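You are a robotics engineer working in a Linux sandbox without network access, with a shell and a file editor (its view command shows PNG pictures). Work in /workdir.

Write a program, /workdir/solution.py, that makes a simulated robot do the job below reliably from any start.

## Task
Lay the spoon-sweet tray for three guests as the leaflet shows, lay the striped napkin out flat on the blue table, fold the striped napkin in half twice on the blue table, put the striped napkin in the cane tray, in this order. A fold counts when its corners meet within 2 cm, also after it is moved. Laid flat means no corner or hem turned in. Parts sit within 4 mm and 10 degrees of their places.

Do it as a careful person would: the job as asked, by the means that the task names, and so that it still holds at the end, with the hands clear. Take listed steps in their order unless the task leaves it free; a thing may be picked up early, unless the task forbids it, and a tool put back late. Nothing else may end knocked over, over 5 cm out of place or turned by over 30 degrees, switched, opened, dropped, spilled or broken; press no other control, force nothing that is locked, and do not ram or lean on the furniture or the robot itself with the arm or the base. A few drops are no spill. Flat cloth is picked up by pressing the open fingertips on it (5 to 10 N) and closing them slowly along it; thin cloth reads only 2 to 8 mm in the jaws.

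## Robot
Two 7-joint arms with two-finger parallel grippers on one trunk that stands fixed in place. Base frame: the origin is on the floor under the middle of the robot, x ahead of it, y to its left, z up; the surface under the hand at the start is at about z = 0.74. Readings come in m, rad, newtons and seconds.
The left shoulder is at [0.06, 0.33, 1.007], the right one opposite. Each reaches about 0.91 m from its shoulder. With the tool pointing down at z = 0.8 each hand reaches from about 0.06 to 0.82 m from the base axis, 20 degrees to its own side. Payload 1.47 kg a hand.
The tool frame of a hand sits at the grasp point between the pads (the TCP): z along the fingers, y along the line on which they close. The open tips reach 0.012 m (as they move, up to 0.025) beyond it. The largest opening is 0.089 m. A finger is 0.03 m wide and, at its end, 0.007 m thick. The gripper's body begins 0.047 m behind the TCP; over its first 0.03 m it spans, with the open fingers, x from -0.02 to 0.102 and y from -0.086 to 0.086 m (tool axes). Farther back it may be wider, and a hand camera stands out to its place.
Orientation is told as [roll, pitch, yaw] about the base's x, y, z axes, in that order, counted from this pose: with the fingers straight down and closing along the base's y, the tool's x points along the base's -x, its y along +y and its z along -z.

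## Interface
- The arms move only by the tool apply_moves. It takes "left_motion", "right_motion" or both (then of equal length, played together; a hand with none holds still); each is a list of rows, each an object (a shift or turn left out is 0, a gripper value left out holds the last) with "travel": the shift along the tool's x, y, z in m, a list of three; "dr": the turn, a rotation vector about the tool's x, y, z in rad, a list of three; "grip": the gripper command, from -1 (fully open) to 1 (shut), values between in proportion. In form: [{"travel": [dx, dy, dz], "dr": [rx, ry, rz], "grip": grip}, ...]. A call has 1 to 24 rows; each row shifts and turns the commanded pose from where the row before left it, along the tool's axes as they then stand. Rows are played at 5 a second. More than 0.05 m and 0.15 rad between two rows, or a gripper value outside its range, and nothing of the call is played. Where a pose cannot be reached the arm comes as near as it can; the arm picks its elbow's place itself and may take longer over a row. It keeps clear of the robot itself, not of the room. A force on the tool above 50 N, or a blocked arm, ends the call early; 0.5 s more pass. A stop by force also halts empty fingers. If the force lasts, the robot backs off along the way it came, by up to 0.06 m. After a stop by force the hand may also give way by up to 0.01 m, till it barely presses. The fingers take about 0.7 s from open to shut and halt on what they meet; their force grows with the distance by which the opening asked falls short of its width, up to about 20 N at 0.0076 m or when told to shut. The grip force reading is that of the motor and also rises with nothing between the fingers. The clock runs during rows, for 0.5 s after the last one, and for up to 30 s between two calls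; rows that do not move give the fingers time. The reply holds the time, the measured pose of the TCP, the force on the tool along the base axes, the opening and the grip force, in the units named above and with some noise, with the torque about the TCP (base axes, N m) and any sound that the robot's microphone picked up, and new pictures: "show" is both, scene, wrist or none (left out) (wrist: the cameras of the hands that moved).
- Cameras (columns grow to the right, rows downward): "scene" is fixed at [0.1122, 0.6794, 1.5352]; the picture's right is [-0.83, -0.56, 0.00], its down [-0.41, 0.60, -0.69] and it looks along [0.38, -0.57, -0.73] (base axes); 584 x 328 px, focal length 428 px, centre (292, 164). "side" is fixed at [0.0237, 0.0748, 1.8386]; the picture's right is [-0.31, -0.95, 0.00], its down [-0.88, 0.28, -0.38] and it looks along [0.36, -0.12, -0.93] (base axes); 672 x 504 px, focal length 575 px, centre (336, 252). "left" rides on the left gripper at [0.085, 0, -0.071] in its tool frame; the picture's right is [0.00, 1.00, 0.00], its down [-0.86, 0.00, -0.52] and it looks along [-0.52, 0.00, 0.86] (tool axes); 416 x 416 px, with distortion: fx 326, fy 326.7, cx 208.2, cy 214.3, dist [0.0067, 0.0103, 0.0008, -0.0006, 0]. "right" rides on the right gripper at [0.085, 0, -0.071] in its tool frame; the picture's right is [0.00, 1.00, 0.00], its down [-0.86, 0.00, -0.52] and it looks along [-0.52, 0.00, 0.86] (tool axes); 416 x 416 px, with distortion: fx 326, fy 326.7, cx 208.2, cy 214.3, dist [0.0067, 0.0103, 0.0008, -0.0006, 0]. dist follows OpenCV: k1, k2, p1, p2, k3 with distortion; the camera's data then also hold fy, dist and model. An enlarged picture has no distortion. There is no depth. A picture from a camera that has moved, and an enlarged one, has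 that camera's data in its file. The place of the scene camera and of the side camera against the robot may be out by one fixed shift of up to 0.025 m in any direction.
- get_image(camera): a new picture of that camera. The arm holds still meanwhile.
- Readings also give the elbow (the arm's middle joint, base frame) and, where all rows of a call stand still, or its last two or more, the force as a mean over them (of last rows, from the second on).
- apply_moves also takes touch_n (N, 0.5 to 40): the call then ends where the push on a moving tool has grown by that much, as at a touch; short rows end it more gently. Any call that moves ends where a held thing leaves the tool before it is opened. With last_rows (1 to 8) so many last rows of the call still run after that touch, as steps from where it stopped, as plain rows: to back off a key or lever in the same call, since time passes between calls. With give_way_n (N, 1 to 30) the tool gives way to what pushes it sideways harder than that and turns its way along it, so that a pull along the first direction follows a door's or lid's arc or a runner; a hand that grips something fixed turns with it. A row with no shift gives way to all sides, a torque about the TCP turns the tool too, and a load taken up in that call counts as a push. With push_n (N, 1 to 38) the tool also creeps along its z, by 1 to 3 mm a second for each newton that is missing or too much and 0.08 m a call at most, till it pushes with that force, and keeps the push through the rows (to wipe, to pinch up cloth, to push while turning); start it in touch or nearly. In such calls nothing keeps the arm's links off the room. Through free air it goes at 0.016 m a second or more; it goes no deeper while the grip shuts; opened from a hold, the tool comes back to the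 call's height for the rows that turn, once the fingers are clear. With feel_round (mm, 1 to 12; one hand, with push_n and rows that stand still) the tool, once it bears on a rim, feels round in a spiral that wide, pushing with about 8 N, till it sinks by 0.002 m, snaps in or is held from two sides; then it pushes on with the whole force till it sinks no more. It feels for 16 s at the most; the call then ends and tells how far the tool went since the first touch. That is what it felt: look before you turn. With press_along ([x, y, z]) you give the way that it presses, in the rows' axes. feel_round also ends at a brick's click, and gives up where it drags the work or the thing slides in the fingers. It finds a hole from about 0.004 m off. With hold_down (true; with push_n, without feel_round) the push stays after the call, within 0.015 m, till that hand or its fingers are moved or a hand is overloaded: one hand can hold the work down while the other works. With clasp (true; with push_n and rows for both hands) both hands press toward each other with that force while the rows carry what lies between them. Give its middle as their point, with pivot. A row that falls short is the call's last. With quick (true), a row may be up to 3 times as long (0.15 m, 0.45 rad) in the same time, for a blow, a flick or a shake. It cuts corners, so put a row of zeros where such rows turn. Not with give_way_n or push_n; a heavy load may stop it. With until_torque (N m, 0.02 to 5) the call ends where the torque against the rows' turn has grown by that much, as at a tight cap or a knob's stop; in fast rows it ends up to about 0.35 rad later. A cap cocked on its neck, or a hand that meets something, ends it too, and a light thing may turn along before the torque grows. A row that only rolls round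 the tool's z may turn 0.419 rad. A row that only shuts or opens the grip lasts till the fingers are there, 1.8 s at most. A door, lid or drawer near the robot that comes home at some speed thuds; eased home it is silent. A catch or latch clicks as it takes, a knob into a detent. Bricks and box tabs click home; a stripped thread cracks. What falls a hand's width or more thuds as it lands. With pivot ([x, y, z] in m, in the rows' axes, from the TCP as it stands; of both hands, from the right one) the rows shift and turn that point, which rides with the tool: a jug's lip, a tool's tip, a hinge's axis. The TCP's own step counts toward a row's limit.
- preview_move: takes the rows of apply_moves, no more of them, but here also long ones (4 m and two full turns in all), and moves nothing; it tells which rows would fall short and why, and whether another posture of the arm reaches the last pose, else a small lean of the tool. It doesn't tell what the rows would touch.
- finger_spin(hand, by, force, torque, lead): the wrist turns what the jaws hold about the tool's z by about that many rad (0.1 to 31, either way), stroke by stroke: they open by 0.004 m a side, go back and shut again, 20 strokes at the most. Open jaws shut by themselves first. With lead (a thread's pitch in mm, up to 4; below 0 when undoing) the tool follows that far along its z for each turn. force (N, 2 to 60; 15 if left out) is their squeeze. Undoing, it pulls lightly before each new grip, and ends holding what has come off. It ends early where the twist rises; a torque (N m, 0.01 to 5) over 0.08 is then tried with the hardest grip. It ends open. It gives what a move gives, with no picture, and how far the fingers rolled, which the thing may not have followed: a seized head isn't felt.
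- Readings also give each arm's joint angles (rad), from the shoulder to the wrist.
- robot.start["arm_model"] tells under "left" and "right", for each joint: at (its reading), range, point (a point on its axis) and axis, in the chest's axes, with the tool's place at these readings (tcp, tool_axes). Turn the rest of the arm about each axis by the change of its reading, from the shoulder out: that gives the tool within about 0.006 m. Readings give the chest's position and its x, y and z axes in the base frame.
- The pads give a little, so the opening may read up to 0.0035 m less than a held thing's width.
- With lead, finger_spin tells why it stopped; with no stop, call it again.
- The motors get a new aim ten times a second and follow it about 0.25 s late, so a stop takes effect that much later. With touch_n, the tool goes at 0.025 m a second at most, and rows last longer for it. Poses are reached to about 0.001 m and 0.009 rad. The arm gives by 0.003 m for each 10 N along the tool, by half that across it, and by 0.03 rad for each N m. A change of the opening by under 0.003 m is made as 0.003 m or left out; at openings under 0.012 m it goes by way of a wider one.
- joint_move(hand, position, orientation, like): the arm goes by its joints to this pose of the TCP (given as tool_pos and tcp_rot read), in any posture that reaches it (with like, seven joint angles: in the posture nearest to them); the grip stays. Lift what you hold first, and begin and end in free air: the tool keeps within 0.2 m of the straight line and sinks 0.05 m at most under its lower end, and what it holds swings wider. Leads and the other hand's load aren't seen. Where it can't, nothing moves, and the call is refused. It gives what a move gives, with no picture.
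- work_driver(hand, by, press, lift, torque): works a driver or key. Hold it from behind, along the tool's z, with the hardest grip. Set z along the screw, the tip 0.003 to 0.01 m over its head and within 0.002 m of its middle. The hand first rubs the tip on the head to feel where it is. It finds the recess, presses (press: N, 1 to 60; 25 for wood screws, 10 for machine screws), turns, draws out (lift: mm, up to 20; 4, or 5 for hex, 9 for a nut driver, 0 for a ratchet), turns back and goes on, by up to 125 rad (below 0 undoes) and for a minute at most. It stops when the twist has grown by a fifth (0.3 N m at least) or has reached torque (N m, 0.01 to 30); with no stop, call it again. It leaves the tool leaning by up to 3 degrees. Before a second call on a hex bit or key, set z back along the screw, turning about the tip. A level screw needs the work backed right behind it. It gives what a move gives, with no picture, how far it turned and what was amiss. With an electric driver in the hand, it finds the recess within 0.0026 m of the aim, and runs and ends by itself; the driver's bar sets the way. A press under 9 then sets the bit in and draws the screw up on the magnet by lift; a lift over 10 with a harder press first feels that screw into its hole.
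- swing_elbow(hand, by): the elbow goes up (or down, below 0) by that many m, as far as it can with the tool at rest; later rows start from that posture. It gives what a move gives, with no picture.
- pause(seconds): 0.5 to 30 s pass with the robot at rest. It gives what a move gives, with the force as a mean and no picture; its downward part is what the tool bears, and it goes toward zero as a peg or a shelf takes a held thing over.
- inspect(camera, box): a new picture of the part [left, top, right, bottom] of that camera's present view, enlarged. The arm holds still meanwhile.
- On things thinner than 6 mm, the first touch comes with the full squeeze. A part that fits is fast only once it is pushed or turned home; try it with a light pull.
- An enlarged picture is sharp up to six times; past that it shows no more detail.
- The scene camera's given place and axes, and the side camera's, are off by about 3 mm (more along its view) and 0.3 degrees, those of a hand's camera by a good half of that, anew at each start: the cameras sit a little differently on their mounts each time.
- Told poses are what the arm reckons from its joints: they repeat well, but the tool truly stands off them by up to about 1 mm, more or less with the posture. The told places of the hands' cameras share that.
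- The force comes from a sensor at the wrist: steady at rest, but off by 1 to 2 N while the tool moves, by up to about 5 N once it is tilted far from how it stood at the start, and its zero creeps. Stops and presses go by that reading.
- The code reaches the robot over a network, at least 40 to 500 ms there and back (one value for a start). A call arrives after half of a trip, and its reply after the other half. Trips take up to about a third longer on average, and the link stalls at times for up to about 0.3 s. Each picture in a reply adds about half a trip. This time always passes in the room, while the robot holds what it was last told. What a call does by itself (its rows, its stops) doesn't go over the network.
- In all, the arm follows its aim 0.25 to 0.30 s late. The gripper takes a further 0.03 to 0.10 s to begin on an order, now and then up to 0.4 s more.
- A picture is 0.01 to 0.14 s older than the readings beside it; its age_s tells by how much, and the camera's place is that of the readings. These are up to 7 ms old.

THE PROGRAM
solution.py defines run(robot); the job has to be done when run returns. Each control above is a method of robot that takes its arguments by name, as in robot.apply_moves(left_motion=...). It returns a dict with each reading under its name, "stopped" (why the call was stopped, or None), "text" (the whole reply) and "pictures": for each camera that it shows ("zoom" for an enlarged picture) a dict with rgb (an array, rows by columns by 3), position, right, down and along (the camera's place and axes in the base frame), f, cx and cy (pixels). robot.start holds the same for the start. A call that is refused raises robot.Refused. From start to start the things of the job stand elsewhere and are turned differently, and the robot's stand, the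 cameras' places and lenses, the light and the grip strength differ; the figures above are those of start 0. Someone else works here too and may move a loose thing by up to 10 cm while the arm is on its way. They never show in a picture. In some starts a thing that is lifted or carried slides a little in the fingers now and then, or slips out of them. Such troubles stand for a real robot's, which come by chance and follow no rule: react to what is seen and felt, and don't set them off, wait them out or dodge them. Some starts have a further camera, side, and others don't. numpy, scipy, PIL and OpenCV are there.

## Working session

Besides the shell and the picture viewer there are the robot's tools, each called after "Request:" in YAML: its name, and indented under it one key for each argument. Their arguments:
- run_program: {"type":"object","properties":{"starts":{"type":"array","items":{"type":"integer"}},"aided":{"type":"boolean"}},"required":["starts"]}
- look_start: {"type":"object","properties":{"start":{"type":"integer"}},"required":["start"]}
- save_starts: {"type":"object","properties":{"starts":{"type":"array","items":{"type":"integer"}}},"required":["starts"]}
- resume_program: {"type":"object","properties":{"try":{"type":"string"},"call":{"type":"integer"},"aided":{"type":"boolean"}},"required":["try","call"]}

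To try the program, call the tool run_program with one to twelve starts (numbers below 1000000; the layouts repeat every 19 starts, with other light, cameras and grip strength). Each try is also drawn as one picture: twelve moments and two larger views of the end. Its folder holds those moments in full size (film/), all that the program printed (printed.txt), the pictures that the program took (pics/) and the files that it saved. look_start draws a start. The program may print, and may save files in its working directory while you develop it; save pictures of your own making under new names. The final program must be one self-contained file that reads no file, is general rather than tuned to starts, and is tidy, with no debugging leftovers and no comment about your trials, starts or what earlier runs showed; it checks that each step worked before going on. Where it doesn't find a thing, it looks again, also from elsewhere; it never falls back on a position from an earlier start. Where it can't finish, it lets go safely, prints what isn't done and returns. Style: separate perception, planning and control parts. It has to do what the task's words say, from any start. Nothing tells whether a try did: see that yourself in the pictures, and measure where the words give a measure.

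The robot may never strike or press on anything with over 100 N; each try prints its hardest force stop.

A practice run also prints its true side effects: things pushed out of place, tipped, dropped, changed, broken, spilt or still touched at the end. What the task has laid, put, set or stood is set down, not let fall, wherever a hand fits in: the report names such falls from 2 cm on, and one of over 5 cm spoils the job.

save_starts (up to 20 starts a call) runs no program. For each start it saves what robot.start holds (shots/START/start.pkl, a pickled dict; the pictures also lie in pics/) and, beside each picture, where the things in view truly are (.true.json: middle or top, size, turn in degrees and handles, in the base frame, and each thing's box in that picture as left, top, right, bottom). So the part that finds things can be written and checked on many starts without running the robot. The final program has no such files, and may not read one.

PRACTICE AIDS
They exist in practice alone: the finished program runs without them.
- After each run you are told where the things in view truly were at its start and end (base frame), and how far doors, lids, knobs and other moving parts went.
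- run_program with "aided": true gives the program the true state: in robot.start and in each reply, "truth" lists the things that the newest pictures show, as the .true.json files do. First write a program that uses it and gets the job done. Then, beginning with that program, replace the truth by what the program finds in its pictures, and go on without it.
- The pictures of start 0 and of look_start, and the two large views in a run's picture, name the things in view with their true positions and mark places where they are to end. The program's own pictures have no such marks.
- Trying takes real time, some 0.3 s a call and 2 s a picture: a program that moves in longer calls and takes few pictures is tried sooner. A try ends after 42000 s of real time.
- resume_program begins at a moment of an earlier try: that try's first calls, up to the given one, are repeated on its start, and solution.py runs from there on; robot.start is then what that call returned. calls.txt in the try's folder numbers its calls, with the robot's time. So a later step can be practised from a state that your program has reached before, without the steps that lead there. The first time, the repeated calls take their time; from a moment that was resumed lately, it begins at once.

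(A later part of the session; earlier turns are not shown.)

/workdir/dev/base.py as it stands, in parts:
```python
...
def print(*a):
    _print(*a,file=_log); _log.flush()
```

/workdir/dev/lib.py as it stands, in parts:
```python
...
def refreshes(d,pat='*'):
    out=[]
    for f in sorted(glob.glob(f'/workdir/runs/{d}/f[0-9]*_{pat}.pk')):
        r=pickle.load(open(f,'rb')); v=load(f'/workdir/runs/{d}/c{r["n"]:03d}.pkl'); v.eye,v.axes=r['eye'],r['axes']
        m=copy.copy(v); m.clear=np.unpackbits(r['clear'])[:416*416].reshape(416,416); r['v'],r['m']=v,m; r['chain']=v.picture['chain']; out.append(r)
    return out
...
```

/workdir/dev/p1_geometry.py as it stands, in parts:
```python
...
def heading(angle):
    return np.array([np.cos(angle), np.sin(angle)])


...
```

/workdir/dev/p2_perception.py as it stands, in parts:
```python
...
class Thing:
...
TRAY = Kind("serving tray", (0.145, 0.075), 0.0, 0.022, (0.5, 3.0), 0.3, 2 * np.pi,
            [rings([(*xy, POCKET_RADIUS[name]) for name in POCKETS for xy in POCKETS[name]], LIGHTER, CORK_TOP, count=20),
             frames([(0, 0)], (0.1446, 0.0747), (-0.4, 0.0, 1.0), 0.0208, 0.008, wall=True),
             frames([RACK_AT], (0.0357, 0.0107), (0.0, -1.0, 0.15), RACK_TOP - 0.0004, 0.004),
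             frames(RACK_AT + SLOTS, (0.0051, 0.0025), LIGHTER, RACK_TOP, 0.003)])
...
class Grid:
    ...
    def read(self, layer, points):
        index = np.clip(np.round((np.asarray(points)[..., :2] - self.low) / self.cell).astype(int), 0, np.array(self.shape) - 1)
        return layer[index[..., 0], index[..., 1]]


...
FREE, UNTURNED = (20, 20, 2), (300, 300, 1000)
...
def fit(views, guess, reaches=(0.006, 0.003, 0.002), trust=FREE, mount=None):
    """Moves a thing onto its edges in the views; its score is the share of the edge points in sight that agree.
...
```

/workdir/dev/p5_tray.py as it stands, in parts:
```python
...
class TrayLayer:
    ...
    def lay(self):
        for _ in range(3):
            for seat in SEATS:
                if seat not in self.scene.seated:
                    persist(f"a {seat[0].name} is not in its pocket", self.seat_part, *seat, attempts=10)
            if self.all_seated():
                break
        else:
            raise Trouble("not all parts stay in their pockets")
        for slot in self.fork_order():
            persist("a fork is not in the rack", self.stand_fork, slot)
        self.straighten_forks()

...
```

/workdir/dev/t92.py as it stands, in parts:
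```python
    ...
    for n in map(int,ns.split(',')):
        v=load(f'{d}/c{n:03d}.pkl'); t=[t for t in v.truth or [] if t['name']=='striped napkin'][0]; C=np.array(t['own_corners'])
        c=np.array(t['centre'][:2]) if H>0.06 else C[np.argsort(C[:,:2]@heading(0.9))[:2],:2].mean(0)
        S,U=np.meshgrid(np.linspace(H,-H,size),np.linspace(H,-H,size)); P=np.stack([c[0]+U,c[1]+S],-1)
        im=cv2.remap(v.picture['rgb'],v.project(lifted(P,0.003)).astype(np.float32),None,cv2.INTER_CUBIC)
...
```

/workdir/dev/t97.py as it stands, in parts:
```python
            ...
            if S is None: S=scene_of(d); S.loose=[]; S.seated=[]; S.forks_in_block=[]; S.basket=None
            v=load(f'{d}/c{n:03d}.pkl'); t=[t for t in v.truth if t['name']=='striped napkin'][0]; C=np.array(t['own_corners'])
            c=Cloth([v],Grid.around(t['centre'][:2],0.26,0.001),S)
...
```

```bash
cd /workdir/dev; ls /workdir/runs/073_start328/ /workdir/runs/073_start328/pics; python3 - <<'E'
import cv2,glob,numpy as np
fs=sorted(glob.glob('/workdir/runs/073_start328/pics/*.png'))[-6:]
fs+=sorted(glob.glob('/workdir/runs/073_start328/film/*.png'))[3:6]
T=[cv2.resize(cv2.imread(f),(480,360)) for f in fs]
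while len(T)%3: T.append(T[0]*0)
cv2.imwrite('/workdir/v/a.png',np.vstack([np.hstack(T[i:i+3]) for i in range(0,len(T),3)]))
E
```

```text
/workdir/runs/073_start328/:
c015.pkl
c016.pkl
c017.pkl
c038.pkl
c039.pkl
c040.pkl
calls.txt
film
film.png
log.txt
pics
printed.txt
solution.py

/workdir/runs/073_start328/pics:
000_left.json
000_left.png
000_right.json
000_right.png
000_scene.json
000_scene.png
000_side.json
000_side.png
019_side.json
019_side.png
020_scene.json
020_scene.png
021_left.json
021_left.png
047_side.json
047_side.png
048_scene.json
048_scene.png
049_left.json
049_left.png
```

View /workdir/v/a.png

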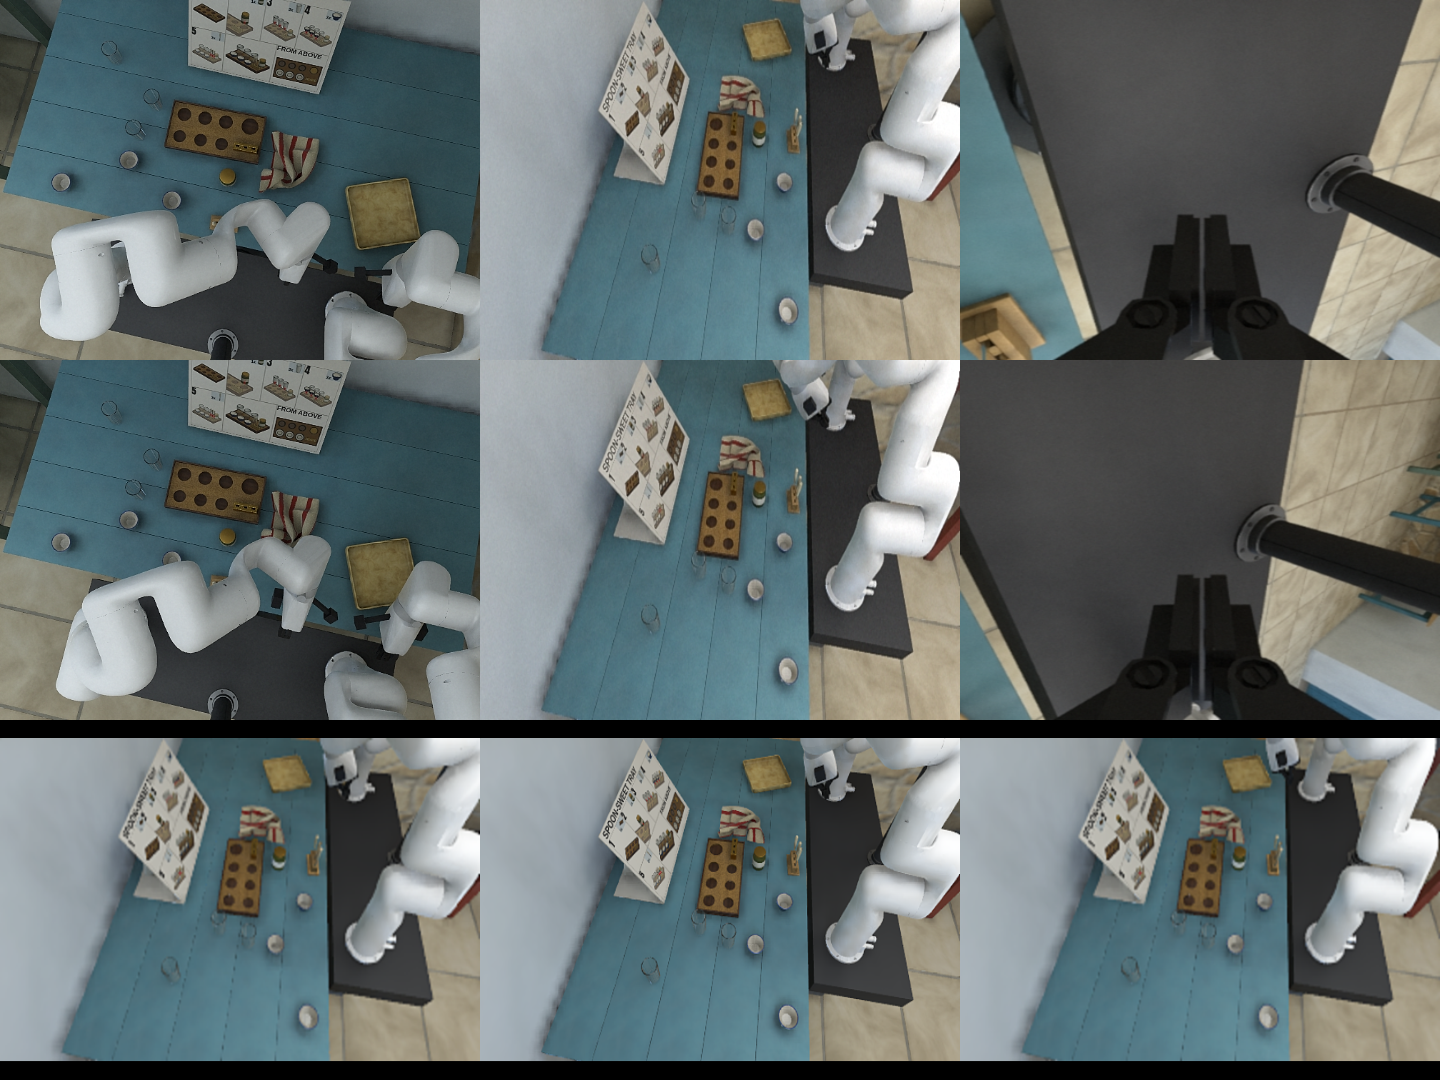

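```bash
cd /workdir/dev; python3 - <<'E'
s=open('t97.py').read()
s=s.replace("t=[t for t in v.truth if t['name']=='striped napkin'][0]; C=np.array(t['own_corners'])","t=[t for t in v.truth or [] if t['name']=='striped napkin']\n            if not t: continue\n            t=t[0]; C=np.array(t['own_corners'])")
open('t97.py','w').write(s)
E
time OMP_NUM_THREADS=1 python3 t97.py
```

```text
596 336.0
good d [3.     6.1553 7.6527 8.4853] b.4 [1.4107 3.8584 5.9264 9.1442] b.55 [ 2.3773  4.6189  7.4504 10.2158]
054_start253 413 -- in4 z5 d8 b21 22 g14
054_start258 927 -- in7 z7 d9 b18 21 g17
072_start326 576 ok in4 z3 d5 b18 19 g11
067_start313 644 -- in9 z9 d8 b17 19 g20
072_start326 441 -- in4 z1 d9 b17 18 g13
067_start315 840 -- in4 z6 d9 b17 19 g15
072_start326 568 -- in6 z3 d5 b16 18 g12
054_start258 897 -- in4 z11 d4 b15 16 g12
067_start315 668 -- in4 z7 d8 b11 15 g17
066_start294 877 -- in8 z1 d2 b10 15 g12
054_start257 653 -- in4 z19 d8 b7 9 g20
054_start255 859 -- in4 z2 d9 b7 10 g13
067_start308 651 ok in4 z12 d6 b5 8 g13
054_start252 653 -- in4 z16 d5 b1 2 g19
054_start252 542 -- in4 z16 d5 b1 2 g20
real	0m54.676s
user	0m47.219s
sys	0m8.712s
```

```bash
cd /workdir/dev; grep -H '^FORKS' /workdir/runs/072*/log.txt | cut -c23-200; grep -n '^LEAN\|^ROCK\|^FORKS' /workdir/runs/072_start322/log.txt | cut -c1-170; cat t66.py | head -20
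```

```text
t311/log.txt:FORKS end [0.59  0.126] ['x-23 y-1.7 yaw0 tilt2', 'x1 y3.6 yaw0 tilt6', 'x25 y-2.0 yaw0 tilt2']
t311/log.txt:FORKS end [0.59  0.126] ['x-23 y-0.7 yaw0 tilt0', 'x1 y3.6 yaw0 tilt6', 'x25 y-2.0 yaw0 tilt2']
t312/log.txt:FORKS end [0.651 0.208] ['x-24 y1.9 yaw0 tilt2', 'x1 y2.2 yaw0 tilt2', 'x25 y2.6 yaw0 tilt3']
t312/log.txt:FORKS end [0.651 0.208] ['x-24 y1.9 yaw0 tilt2', 'x1 y2.2 yaw0 tilt2', 'x25 y2.6 yaw0 tilt3']
t312/log.txt:FORKS end [0.651 0.208] ['x-24 y1.9 yaw0 tilt2', 'x1 y2.2 yaw0 tilt2', 'x25 y2.6 yaw0 tilt3']
t316/log.txt:FORKS end [0.576 0.188] ['x-24 y2.3 yaw0 tilt2', 'x1 y2.2 yaw0 tilt2', 'x24 y2.0 yaw0 tilt1']
t316/log.txt:FORKS end [0.576 0.188] ['x-24 y2.3 yaw0 tilt2', 'x1 y2.2 yaw0 tilt2', 'x24 y2.0 yaw0 tilt1']
t319/log.txt:FORKS end [0.658 0.056] ['x-24 y-2.7 yaw0 tilt2', 'x0 y3.1 yaw0 tilt6', 'x24 y-3.0 yaw0 tilt2']
t321/log.txt:FORKS end [0.507 0.156] ['x-25 y2.0 yaw0 tilt2', 'x0 y1.2 yaw0 tilt1', 'x23 y1.2 yaw0 tilt2']
t321/log.txt:FORKS end [0.507 0.156] ['x-25 y2.0 yaw0 tilt2', 'x0 y1.2 yaw0 tilt1', 'x23 y1.2 yaw0 tilt2']
t322/log.txt:FORKS end [0.61  0.044] ['x-28 y0.8 yaw0 tilt6', 'x0 y1.3 yaw0 tilt2', 'x24 y0.5 yaw0 tilt2']
t322/log.txt:FORKS end [0.61  0.044] ['x-28 y0.8 yaw0 tilt6', 'x0 y1.3 yaw0 tilt2', 'x23 y-4.5 yaw0 tilt5']
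t324/log.txt:FORKS end [0.639 0.168] ['x-25 y1.7 yaw0 tilt2', 'x1 y2.2 yaw0 tilt2', 'x24 y1.5 yaw0 tilt2']
t324/log.txt:FORKS end [0.639 0.168] ['x-25 y1.7 yaw0 tilt2', 'x1 y2.2 yaw0 tilt2', 'x24 y1.5 yaw0 tilt2']
t326/log.txt:FORKS end [0.547 0.307] ['x-24 y-2.0 yaw0 tilt1', 'x1 y-1.6 yaw0 tilt2', 'x24 y-2.2 yaw0 tilt2']
t326/log.txt:FORKS end [0.547 0.307] ['x-24 y-2.0 yaw0 tilt1', 'x1 y-1.6 yaw0 tilt2', 'x24 y-2.2 yaw0 tilt2']
t328/log.txt:FORKS end [0.5   0.162] ['x-0 y1.2 yaw0 tilt2', 'x-23 y2.0 yaw0 tilt2', 'x24 y1.4 yaw0 tilt2']
t328/log.txt:FORKS end [0.5   0.162] ['x-0 y1.2 yaw0 tilt2', 'x-23 y2.0 yaw0 tilt2', 'x24 y1.4 yaw0 tilt2']
t332/log.txt:FORKS end [0.475 0.11 ] ['x-24 y-2.4 yaw0 tilt2', 'x0 y-2.5 yaw0 tilt2', 'x25 y-1.4 yaw0 tilt2']
t334/log.txt:FORKS end [0.482 0.072] ['x-1 y-3.3 yaw0 tilt2', 'x-25 y-2.6 yaw0 tilt1', 'x24 y-2.9 yaw0 tilt2']
t334/log.txt:FORKS end [0.482 0.072] ['x-1 y-3.3 yaw0 tilt2', 'x-25 y-2.6 yaw0 tilt1', 'x24 y-2.9 yaw0 tilt2']
413:ROCK 21.7005 2.9153 0.2615
451:ROCK 22.0867 2.2888 0.1967
518:ROCK 21.5252 2.3073 0.117
527:LEAN -0.024 [(array([-0.4367,  1.8384]), np.float64(0.8314734697341919), np.float64(0.8333333333333334))]
528:LEAN 0.0 [(array([6.7528, 3.2267]), np.float64(0.5731225609779358), np.float64(0.75))]
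529:LEAN 0.024 [(array([5.2309, 4.0398]), np.float64(0.9001203775405884), np.float64(0.9166666666666666))]
534:FORKS end [0.61  0.044] ['x-28 y0.8 yaw0 tilt6', 'x0 y1.3 yaw0 tilt2', 'x24 y0.5 yaw0 tilt2']
667:LEAN -0.024 [(array([-0.6983,  1.9341]), np.float64(0.8549000024795532), np.float64(0.9166666666666666))]
668:LEAN 0.0 [(array([6.3838, 3.3215]), np.float64(0.7136709094047546), np.float64(0.7916666666666666))]
669:LEAN 0.024 [(array([ 5.0794, -6.4962]), np.float64(0.8569643497467041), np.float64(0.9166666666666666))]
672:FORKS end [0.61  0.044] ['x-28 y0.8 yaw0 tilt6', 'x0 y1.3 yaw0 tilt2', 'x23 y-4.5 yaw0 tilt5']
# changes of the truth between pictures, with the stops in between
import sys,re; sys.path.insert(0,'/workdir/dev')
from lib import *
d='/workdir/runs/'+sys.argv[1]; lo,hi=int(sys.argv[2]),int(sys.argv[3]); seen={}
for l in open(d+'/log.txt'):
    m=re.match(r'  #(\d+) ',l)
    if m: n=int(m[1])
    if n>hi: break
    if m and ' pic ' in l:
        p=pickle.load(open(d+'/c%03d.pkl'%n,'rb')); new=[]
        for t in p['truth'] or []:
            if 'centre' not in t or 'napkin' in t['name']: continue
            k=(tuple(t['centre']),t['tilt']); old=seen.setdefault(t['name'],[])
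            if not any(dist(k[0],o[0])<0.0025 and abs(k[1]-o[1])<4 for o in old): old.append(k); new.append('%s %s t%d y%d'%(t['name'].split()[-1],t['centre'],t['tilt'],t['yaw']))
        if new and n>=lo: print('#',n,p['chain'][1],*new)
    elif n>=lo and (l.startswith(('PLAN','SETB','SEATED','mount')) or 'heard' in l or 'stopped' in l and 'touch' not in l or m and max(abs(float(x)) for f in re.findall(r'F\[(.*?)\]',l) or ['0'] for x in f.split(','))>6): print(l.rstrip()[:190])
```

```bash
cd /workdir/dev; cat > t99.py <<'E'
import glob,re,sys,numpy as np
rows=[]
for d in sorted(sum((glob.glob('/workdir/runs/'+a) for a in sys.argv[1:]),[])):
    last={}
    if not glob.glob(d+'/log.txt'): continue
    for l in open(d+'/log.txt'):
        if l.startswith('LEAN'):
            m=re.search(r'array\(\[(.*?),(.*?)\]',l); last[round(1000*float(l.split()[1]))]=(float(m[1]),float(m[2])) if m else None
        if l.startswith('FORKS end') and last:
            T=re.findall(r'x(-?\d+) y(-?[\d.]+) yaw(-?\d+) tilt(\d+)',l); o=[]
            for x,y,_,t in sorted(T,key=lambda t:int(t[0])):
                s=min(last,key=lambda s:abs(s-int(x))); o.append('%3d%5.1f t%s >%s'%(int(x)-s-1,float(y)+.3,t,'%5.1f%5.1f'%last[s] if last[s] else '   none   '))
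            r=d[-12:-9]+d[-3:]+' '+' | '.join(o)
            if not rows or rows[-1][:6]!=r[:6] or re.sub('>.{10}','',rows[-1])!=re.sub('>.{10}','',r): rows.append(r)
            last={}
print('\n'.join(rows))
E
python3 t99.py '06[5-7]*' '072*'
```

```text
067303  -2  1.7 t2 > -0.2  2.7 |  -2  1.7 t3 >  0.2  4.0 |  -1  0.8 t1 >  0.0  2.4
067304   0  2.3 t2 >  4.1 -0.8 |   0  2.5 t2 >  4.2 -1.0 |  -1  2.8 t1 >  3.8 -1.0
067305  -2  2.0 t2 > -1.1  3.4 |   0  2.5 t1 > -0.1  2.8 |   0  1.9 t1 >  0.5  2.9
067306  -1  2.1 t2 > -0.8  4.3 |  -1  1.4 t2 > -0.7  3.9 |  -1  2.0 t3 > -0.3  4.9
067308  -1  2.3 t2 > -1.2  3.4 |   0  3.1 t2 >  0.5  3.6 |   0  3.1 t2 >  0.5  3.2
067310  -2 -2.7 t2 > -0.0 -3.4 |  -2 -3.1 t2 > -0.2 -3.0 |  -1 -3.5 t3 >  0.3 -4.3
067313  -1 -2.1 t2 > -0.0 -3.0 |   0 -2.0 t2 >  0.8 -2.9 |  -1 -1.2 t2 >  0.1 -2.6
067314  -2 -1.9 t2 > -0.5 -2.8 |  -2  0.8 t1 > -0.2 -2.2 |  -1 -1.5 t2 >  0.2  9.4
067315  -2 -2.3 t1 > -0.3 -2.5 |  -1 -3.0 t2 >  0.6 -3.7 |   0 -2.7 t3 >  0.8 -3.8
067317  -1 -1.7 t2 > -0.8 -4.5 |  -1  2.2 t2 > -0.1  2.8 |  -2  2.2 t2 > -1.0  3.3
067318  -1  2.2 t2 > -0.6  3.7 |  -1  1.9 t1 >  0.3  2.7 |  -1  1.5 t1 >  0.1  2.8
072311   0 -1.4 t2 >  4.7 -8.8 |   0  3.9 t6 >  4.4  4.2 |   0 -1.7 t2 >  4.7 -9.4
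072311   0 -0.4 t0 >  4.4 -4.1 |   0  3.9 t6 >  4.6  4.2 |   0 -1.7 t2 >  4.7 -8.1
072312  -1  2.2 t2 >  0.5  5.2 |   0  2.5 t2 >  0.8  4.2 |   0  2.9 t3 >  1.0  5.3
072316  -1  2.6 t2 >  2.9 -0.3 |   0  2.5 t2 >  3.8 -0.3 |  -1  2.3 t1 >  3.4 -0.9
072319  -1 -2.4 t2 >  2.6-11.3 |  -1  3.4 t6 >  4.2  4.4 |  -1 -2.7 t2 >  4.6 -7.7
072321  -2  2.3 t2 > -0.4  4.0 |  -1  1.5 t1 >  0.7  3.0 |  -2  1.5 t2 >  0.6  3.8
072322  -5  1.1 t6 > -0.4  1.8 |  -1  1.6 t2 >  6.8  3.2 |  -1  0.8 t2 >  5.2  4.0
072322  -5  1.1 t6 > -0.7  1.9 |  -1  1.6 t2 >  6.4  3.3 |  -2 -4.2 t5 >  5.1 -6.5
072324  -2  2.0 t2 > -0.9  3.8 |   0  2.5 t2 >  0.3  3.8 |  -1  1.8 t2 > -0.5  2.7
072326  -1 -1.7 t1 >  0.1 -3.0 |   0 -1.3 t2 >  1.2 -3.6 |  -1 -1.9 t2 >  0.3 -3.4
072328   0  2.3 t2 >  0.4  4.0 |  -1  1.5 t2 > -0.5  3.3 |  -1  1.7 t2 > -0.1  3.5
072332  -1 -2.1 t2 >  4.6 -3.2 |  -1 -2.2 t2 >  5.1 -3.4 |   0 -1.1 t2 >  5.9 -3.0
072334  -2 -2.3 t1 > -0.5 -2.3 |  -2 -3.0 t2 > -0.5 -2.9 |  -1 -2.6 t2 > -0.2 -2.4
```

```bash
cd /workdir/runs; for s in 072_start311 072_start316 072_start322 072_start332 072_start324; do echo $s; grep '^mount' $s/log.txt | cut -c1-100; grep -B4 -m1 '^LEAN' $s/log.txt | cut -c1-170; done; grep  '^ROCK\|^FORKS\|^LEAN' 072_start311/log.txt | cut -c1-48 | tr '\n' ' '
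```

```text
072_start311
mount left [-0.1557  0.7281  0.9707 -0.4318 -0.9155 -0.4884] 0.9939
mount right [ 0.7568  2.083  -0.2358 -1.1925  0.9427  0.2579] 0.9847
  #323 t503/829 travel<straighten_forks<_straight2 L P(0.4648 0.1640 h0.2131 y2.75 l0.32,-0.13) F[0.3,0.3,-0.6] w0.0889 g0
  #324 pic left look<straighten_forks<_straight2
   refresh serving tray [0.5934 0.1208] [ 0.0042 -0.0045] 0.0019 0.5571
   align [-0.3151  4.3976] 0.1974
LEAN -0.024 [(array([ 4.293 , -8.6317]), np.float64(0.9037338495254517), np.float64(0.7916666666666666))]
072_start316
mount left [ 0.4881 -0.1763 -1.2243 -0.5707 -1.2114 -0.9148] 0.9686
mount right [-0.4822  0.4496 -2.3038  0.0575 -1.2058 -0.5361] 0.9879
  #315 t532/890 travel<straighten_forks<_straight2 L P(0.5136 0.1014 h0.2126 y2.67 l0.31,-0.16) F[-0.3,0.1,0.8] w0.0889 g0
  #316 pic left look<straighten_forks<_straight2
   refresh serving tray [0.5769 0.1921] [0.0036 0.0038] 0.0006 0.7424
   align [-3.7934  0.0707] 0.1974
LEAN -0.024 [(array([ 2.87  , -0.3272]), np.float64(0.8496084809303284), np.float64(0.875))]
072_start322
mount left [ 0.4507 -1.1453  3.8211  1.2894  0.3723  0.0369] 0.9824
mount right [ 0.8826  1.655  -4.5338 -0.8403  1.0142  0.2587] 0.6966
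  #420 t800/1277 travel<straighten_forks<_straight2 R P(0.5648 -0.0698 h0.2132 y3.62 l0.30,0.16) F[0.7,0.6,0.4] w0.0884 g0
  #421 pic right look<straighten_forks<_straight2
   refresh serving tray [0.613  0.0514] [0.0029 0.0077] -0.0355 0.7692
   align [-0.6428 -1.018 ] 0.2961
LEAN -0.024 [(array([-0.4367,  1.8384]), np.float64(0.8314734697341919), np.float64(0.8333333333333334))]
072_start332
mount left [ 0.4279  0.4853  0.4974 -2.6992  0.4863  0.1035] 0.984
mount right [-1.0502 -1.1127 -2.2321  0.7618 -0.9254 -0.1459] 0.9753
  #400 t595/1026 travel<straighten_forks<_straight2 L P(0.4980 0.2089 h0.2126 y2.87 l0.33,-0.09) F[0.2,-0.3,0.1] w0.0888 g0
  #401 pic left look<straighten_forks<_straight2
   refresh serving tray [0.4693 0.1063] [-0.0042 -0.0035] 0.012 0.7241
   align [ 4.5058 -1.7874] 0.7237
LEAN -0.024 [(array([ 4.5667, -3.1594]), np.float64(0.8174009323120117), np.float64(0.7083333333333334))]
072_start324
mount left [ 0.9109 -0.8257 -1.5912 -0.5228 -0.4952 -0.6619] 0.9846
mount right [ 1.2227 -0.8849 -1.8273  2.1726  1.3945  0.3557] 0.9968
  #319 t559/915 travel<straighten_forks<_straight2 L P(0.5679 0.0846 h0.2133 y2.69 l0.31,-0.15) F[0.8,-1.0,0.1] w0.0888 g0
  #320 pic left look<straighten_forks<_straight2
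   refresh serving tray [0.6417 0.167 ] [0.001  0.0001] -0.013 0.75
   align [-0.2974  0.7057] 0.3618
LEAN -0.024 [(array([-0.8554,  3.7851]), np.float64(0.7966268062591553), np.float64(0.9583333333333334))]
ROCK 20.5225 2.016 0.3847 ROCK 20.808 1.7748 0.7002 ROCK 20.4197 2.5798 -0.0451 LEAN -0.024 [(array([ 4.293 , -8.6317]), np.floa LEAN 0.0 [(array([ 4.2583, -7.7454]), np.float64 LEAN 0.024 [(array([ 4.6175, -8.3602]), np.float ROCK 15.4403 2.7646 -0.1771 ROCK 15.4864 3.4982 0.6548 ROCK 15.3707 3.5979 0.3022 LEAN -0.024 [(array([  4.5985, -11.6518]), np.fl LEAN 0.0 [(array([4.452 , 4.1287]), np.float64(0 LEAN 0.024 [(array([ 4.639 , -8.4625]), np.float ROCK 15.1214 3.0992 -0.0149 ROCK 15.5293 2.5934 0.0367 LEAN -0.024 [(array([ 4.6213, -9.3498]), np.floa LEAN 0.0 [(array([4.4574, 4.2145]), np.float64(0 LEAN 0.024 [(array([ 4.6774, -8.8081]), np.float ROCK 15.766 2.2584 0.053 ROCK 15.6612 2.6362 -0.1452 LEAN -0.024 [(array([ 4.6943, -8.7931]), np.floa LEAN 0.0 [(array([4.4226, 4.2316]), np.float64(0 LEAN 0.024 [(array([ 4.66  , -9.3546]), np.float ROCK 16.0031 2.0235 -0.12 ROCK 15.8516 2.3581 0.1277 FORKS end [0.59  0.126] ['x-23 y-1.7 yaw0 tilt2' LEAN -0.024 [(array([ 4.2114, -8.3382]), np.floa LEAN 0.0 [(array([4.0182, 4.1655]), np.float64(0 LEAN 0.024 [(array([ 4.2672, -8.3955]), np.float ROCK 15.0893 3.6265 0.4874 ROCK 15.426 2.3227 0.2326 LEAN -0.024 [(array([ 4.5413, -8.7012]), np.floa LEAN 0.0 [(array([4.6463, 4.2257]), np.float64(0 LEAN 0.024 [(array([ 4.6444, -8.6137]), np.float ROCK 15.6486 2.6434 0.8686 ROCK 15.6076 2.6219 -0.127 LEAN -0.024 [(array([ 4.2736, -7.0932]), np.floa LEAN 0.0 [(array([4.2213, 4.0678]), np.float64(0 LEAN 0.024 [(array([ 4.4068, -8.3345]), np.float ROCK 15.6718 2.8783 0.4143 LEAN -0.024 [(array([ 4.4231, -4.08  ]), np.floa LEAN 0.0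 [(array([4.6229, 4.1901]), np.float64(0 LEAN 0.024 [(array([ 4.7245, -8.0736]), np.float ROCK 15.6271 2.515 0.3164 FORKS end [0.59  0.126] ['x-23 y-0.7 yaw0 tilt0' 
```

```bash
cd /workdir/dev; cat > t100.py <<'E'
from lib import *
for d in sorted(sum((glob.glob('/workdir/runs/'+a) for a in sys.argv[1:]),[])):
    d=d.split('/')[-1]; done=set()
    for r in refreshes(d,'tray'):
        ch=r['chain'][1]
        if r['kind']!='serving tray' or ch not in('straighten_forks','all_seated') or ch in done: continue
        done.add(ch)
        t=[t for t in r['v'].truth or [] if t['name']=='serving tray' and 'centre' in t]
        if not t: continue
        T=np.array(t[0]['centre'][:2]); g=Thing(TRAY,*r['before']); o=[]
        for reach in ((0.0025,0.002),(0.009,0.004,0.002)):
            f=fit([r['m']],g,reach); o.append('%4.1f %4.1f a%4.1f s%.2f'%(*(1000*(f.xy-T)),np.degrees(f.yaw-g.yaw),f.score))
        f=fit([r['m']],g,(0.0025,0.002),UNTURNED); o.append('%4.1f %4.1f s%.2f'%(*(1000*(f.xy-T)),f.score))
        o.append('moved %.2f'%max(fit([r['m']],replace(g,xy=g.xy+0.015*heading(a)),(0.0025,0.002),UNTURNED).score for a in g.yaw+np.arange(4)*np.pi/2))
        print(d[-3:],ch[:4],r['v'].hand[0],'before %4.1f %4.1f |'%tuple(1000*(g.xy-T)),' | '.join(o))
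E
OMP_NUM_THREADS=1 python3 t100.py '067*' '072*'
```

```text
303 all_ l before  0.2  1.9 |  0.7  1.8 a 0.3 s1.00 |  0.7  1.8 a 0.3 s1.00 |  1.0  1.7 s1.00 | moved 0.71
303 stra r before  0.3  2.1 |  1.9  1.4 a 0.1 s0.77 |  1.4  5.5 a 0.1 s0.77 |  1.9  1.4 s0.76 | moved 0.59
304 all_ l before -0.3 -1.2 | -0.5 -1.3 a-0.1 s0.99 | -0.5 -1.3 a-0.0 s0.99 | -0.5 -1.3 s0.99 | moved 0.76
304 stra l before -0.5 -1.4 | -0.9 -1.5 a 0.1 s1.00 |  3.5  2.0 a 0.1 s0.70 | -0.8 -1.5 s1.00 | moved 0.78
305 all_ l before -0.4  1.2 | -0.4  1.3 a 0.0 s1.00 | -0.5  1.4 a 0.1 s1.00 | -0.3  1.3 s1.00 | moved 0.70
305 stra l before -0.4  1.1 | -0.5  1.3 a 0.1 s1.00 |  3.0  0.7 a 0.1 s0.79 | -0.4  1.3 s1.00 | moved 0.79
306 all_ l before  2.1 -1.8 |  1.8 -2.7 a-0.0 s1.00 |  1.8 -2.7 a-0.0 s1.00 |  1.7 -2.7 s1.00 | moved 0.74
306 stra l before  0.9 -2.5 |  1.2 -3.0 a 0.1 s1.00 |  4.8 -2.2 a 0.1 s0.64 |  1.2 -3.0 s1.00 | moved 0.69
308 all_ l before  1.1 -1.7 |  0.4 -1.9 a-0.1 s1.00 |  0.4 -1.9 a-0.1 s1.00 |  0.4 -1.9 s1.00 | moved 0.74
308 stra l before  0.2 -1.7 |  0.1 -2.2 a 0.1 s1.00 |  3.8 -1.9 a 0.1 s0.72 |  0.2 -2.2 s1.00 | moved 0.79
310 all_ l before -1.5  0.9 | -1.8  0.7 a-0.0 s1.00 | -1.9  0.7 a-0.1 s1.00 | -1.8  0.7 s1.00 | moved 0.63
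310 stra l before -1.1  1.0 | -1.5  1.3 a 0.1 s1.00 | -5.6 -3.3 a 0.2 s0.77 | -1.6  1.2 s1.00 | moved 0.66
313 all_ l before  1.1  0.9 |  1.3  0.9 a-0.3 s1.00 |  0.6  1.2 a-0.8 s0.87 |  1.6  0.7 s1.00 | moved 0.63
313 stra l before  0.4  1.5 |  1.3  1.4 a 0.6 s0.98 | -4.1 -1.9 a 0.6 s0.75 |  1.1  1.4 s1.00 | moved 0.63
314 all_ l before  0.0 -1.8 |  0.2 -1.5 a-0.2 s1.00 | -0.6 -1.3 a-0.7 s0.87 |  0.3 -1.5 s1.00 | moved 0.60
314 stra l before -0.2 -1.2 |  0.4 -1.5 a 0.6 s0.98 |  0.7 -5.5 a 0.6 s0.95 |  0.1 -1.5 s0.98 | moved 0.66
315 all_ l before  0.6  1.7 |  0.8  1.9 a-0.2 s1.00 | -0.0  2.1 a-0.6 s0.88 |  0.9  1.8 s1.00 | moved 0.61
315 stra l before -0.2  1.9 |  0.0  1.8 a 0.3 s1.00 | -4.2 -2.1 a 0.5 s0.72 |  0.0  1.7 s0.98 | moved 0.66
317 all_ l before  0.6  0.9 |  0.1  1.3 a-0.0 s1.00 |  0.1  1.3 a-0.0 s1.00 |  0.1  1.3 s1.00 | moved 0.72
317 stra l before  0.7  0.5 |  0.2  0.5 a 0.1 s1.00 |  3.9  0.8 a 0.1 s0.81 |  0.3  0.5 s1.00 | moved 0.83
318 all_ l before -1.6  1.1 | -1.8  1.3 a-0.1 s0.99 | -1.8  1.3 a-0.1 s1.00 | -1.8  1.3 s0.99 | moved 0.72
318 stra l before -1.7  0.9 | -2.0  0.7 a 0.1 s1.00 |  2.0  1.2 a 0.1 s0.59 | -2.0  0.7 s1.00 | moved 0.72
311 all_ l before -0.9 -0.9 | -1.1 -1.7 a-0.1 s1.00 | -1.1 -1.7 a-0.1 s1.00 | -1.1 -1.7 s1.00 | moved 0.73
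311 stra l before -0.8 -0.7 | -0.8 -1.6 a 0.0 s1.00 |  3.4 -5.2 a 0.1 s0.56 | -0.8 -1.6 s1.00 | moved 0.68
312 all_ l before -0.7  1.6 | -0.4  1.7 a 0.1 s1.00 | -1.3  2.0 a-0.4 s0.86 | -0.5  1.7 s1.00 | moved 0.63
312 stra l before -1.1  2.0 |  0.2  1.8 a 0.2 s1.00 | -5.3 -1.6 a 0.5 s0.75 |  0.2  1.8 s0.97 | moved 0.71
316 all_ l before -0.4  0.3 | -1.8  0.1 a-0.1 s0.99 | -1.9  0.0 a-0.0 s0.98 | -1.9  0.1 s0.99 | moved 0.71
316 stra l before -2.7  0.3 | -3.0 -0.1 a-0.0 s0.89 |  0.9  4.1 a 0.0 s0.74 | -3.0 -0.1 s0.89 | moved 0.76
319 stra r before -0.7 -0.8 | -0.8 -1.1 a 0.0 s1.00 |  3.4  3.1 a 0.0 s0.74 | -0.8 -1.1 s1.00 | moved 0.71
319 all_ l before  1.1  1.5 |  1.2  1.6 a 0.2 s1.00 |  1.2  1.6 a 0.2 s1.00 |  1.4  1.5 s1.00 | moved 0.75
321 all_ l before  1.0 -0.3 |  1.7 -0.1 a 0.3 s1.00 |  1.7 -0.1 a 0.3 s1.00 |  2.0 -0.3 s1.00 | moved 0.76
321 stra l before  1.2 -0.2 |  1.4 -0.8 a 0.1 s1.00 |  5.1 -1.2 a 0.1 s0.75 |  1.4 -0.8 s1.00 | moved 0.74
322 all_ l before  0.8 -0.6 |  0.2 -0.9 a-0.2 s1.00 |  0.1 -0.9 a-0.1 s1.00 |  0.1 -0.8 s1.00 | moved 0.72
322 stra r before  0.1 -0.3 |  0.5  2.6 a-0.2 s0.97 |  3.0  7.4 a-2.0 s0.77 |  0.4  2.5 s0.95 | moved 0.68
324 all_ l before  2.1 -1.1 |  1.6 -0.9 a-0.0 s1.00 |  1.6 -0.9 a-0.0 s1.00 |  1.6 -0.9 s1.00 | moved 0.68
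324 stra l before  1.7 -1.1 |  1.2 -1.1 a 0.0 s1.00 |  2.7 -1.0 a-0.7 s0.75 |  1.2 -1.1 s1.00 | moved 0.85
326 all_ l before -0.6 -1.6 | -0.5 -2.1 a-0.1 s1.00 | -0.5 -2.1 a-0.1 s1.00 | -0.5 -2.0 s1.00 | moved 0.74
326 stra l before -0.3 -1.8 | -0.6 -2.2 a-0.0 s1.00 |  3.2 -2.4 a 0.6 s0.66 | -0.6 -2.2 s1.00 | moved 0.64
328 all_ l before -0.4 -1.6 | -1.0 -1.4 a-0.2 s1.00 | -1.0 -1.4 a-0.2 s1.00 | -1.1 -1.3 s1.00 | moved 0.72
328 stra l before -0.9 -1.4 | -0.9 -1.6 a 0.1 s1.00 |  2.3 -1.6 a-0.4 s0.82 | -0.8 -1.6 s1.00 | moved 0.77
332 all_ l before -1.0 -0.6 | -0.6 -0.4 a-0.1 s0.99 | -1.5 -0.0 a-0.6 s0.88 | -0.6 -0.4 s0.99 | moved 0.63
332 stra l before -1.5 -0.2 | -0.5 -0.1 a 0.6 s0.98 | -5.7 -3.7 a 0.7 s0.72 | -1.0 -0.1 s0.98 | moved 0.68
334 all_ l before  1.8  0.5 |  1.9  0.3 a-0.2 s1.00 |  1.1  0.5 a-0.7 s0.88 |  2.1  0.2 s1.00 | moved 0.63
334 stra l before  1.3  0.9 |  1.8  0.5 a 0.4 s1.00 | -2.5 -3.6 a 0.6 s0.71 |  1.7  0.5 s0.98 | moved 0.69
337 all_ l before  0.7  1.5 |  0.1  1.6 a 0.1 s1.00 |  0.1  1.6 a 0.1 s1.00 |  0.1  1.6 s1.00 | moved 0.75
```

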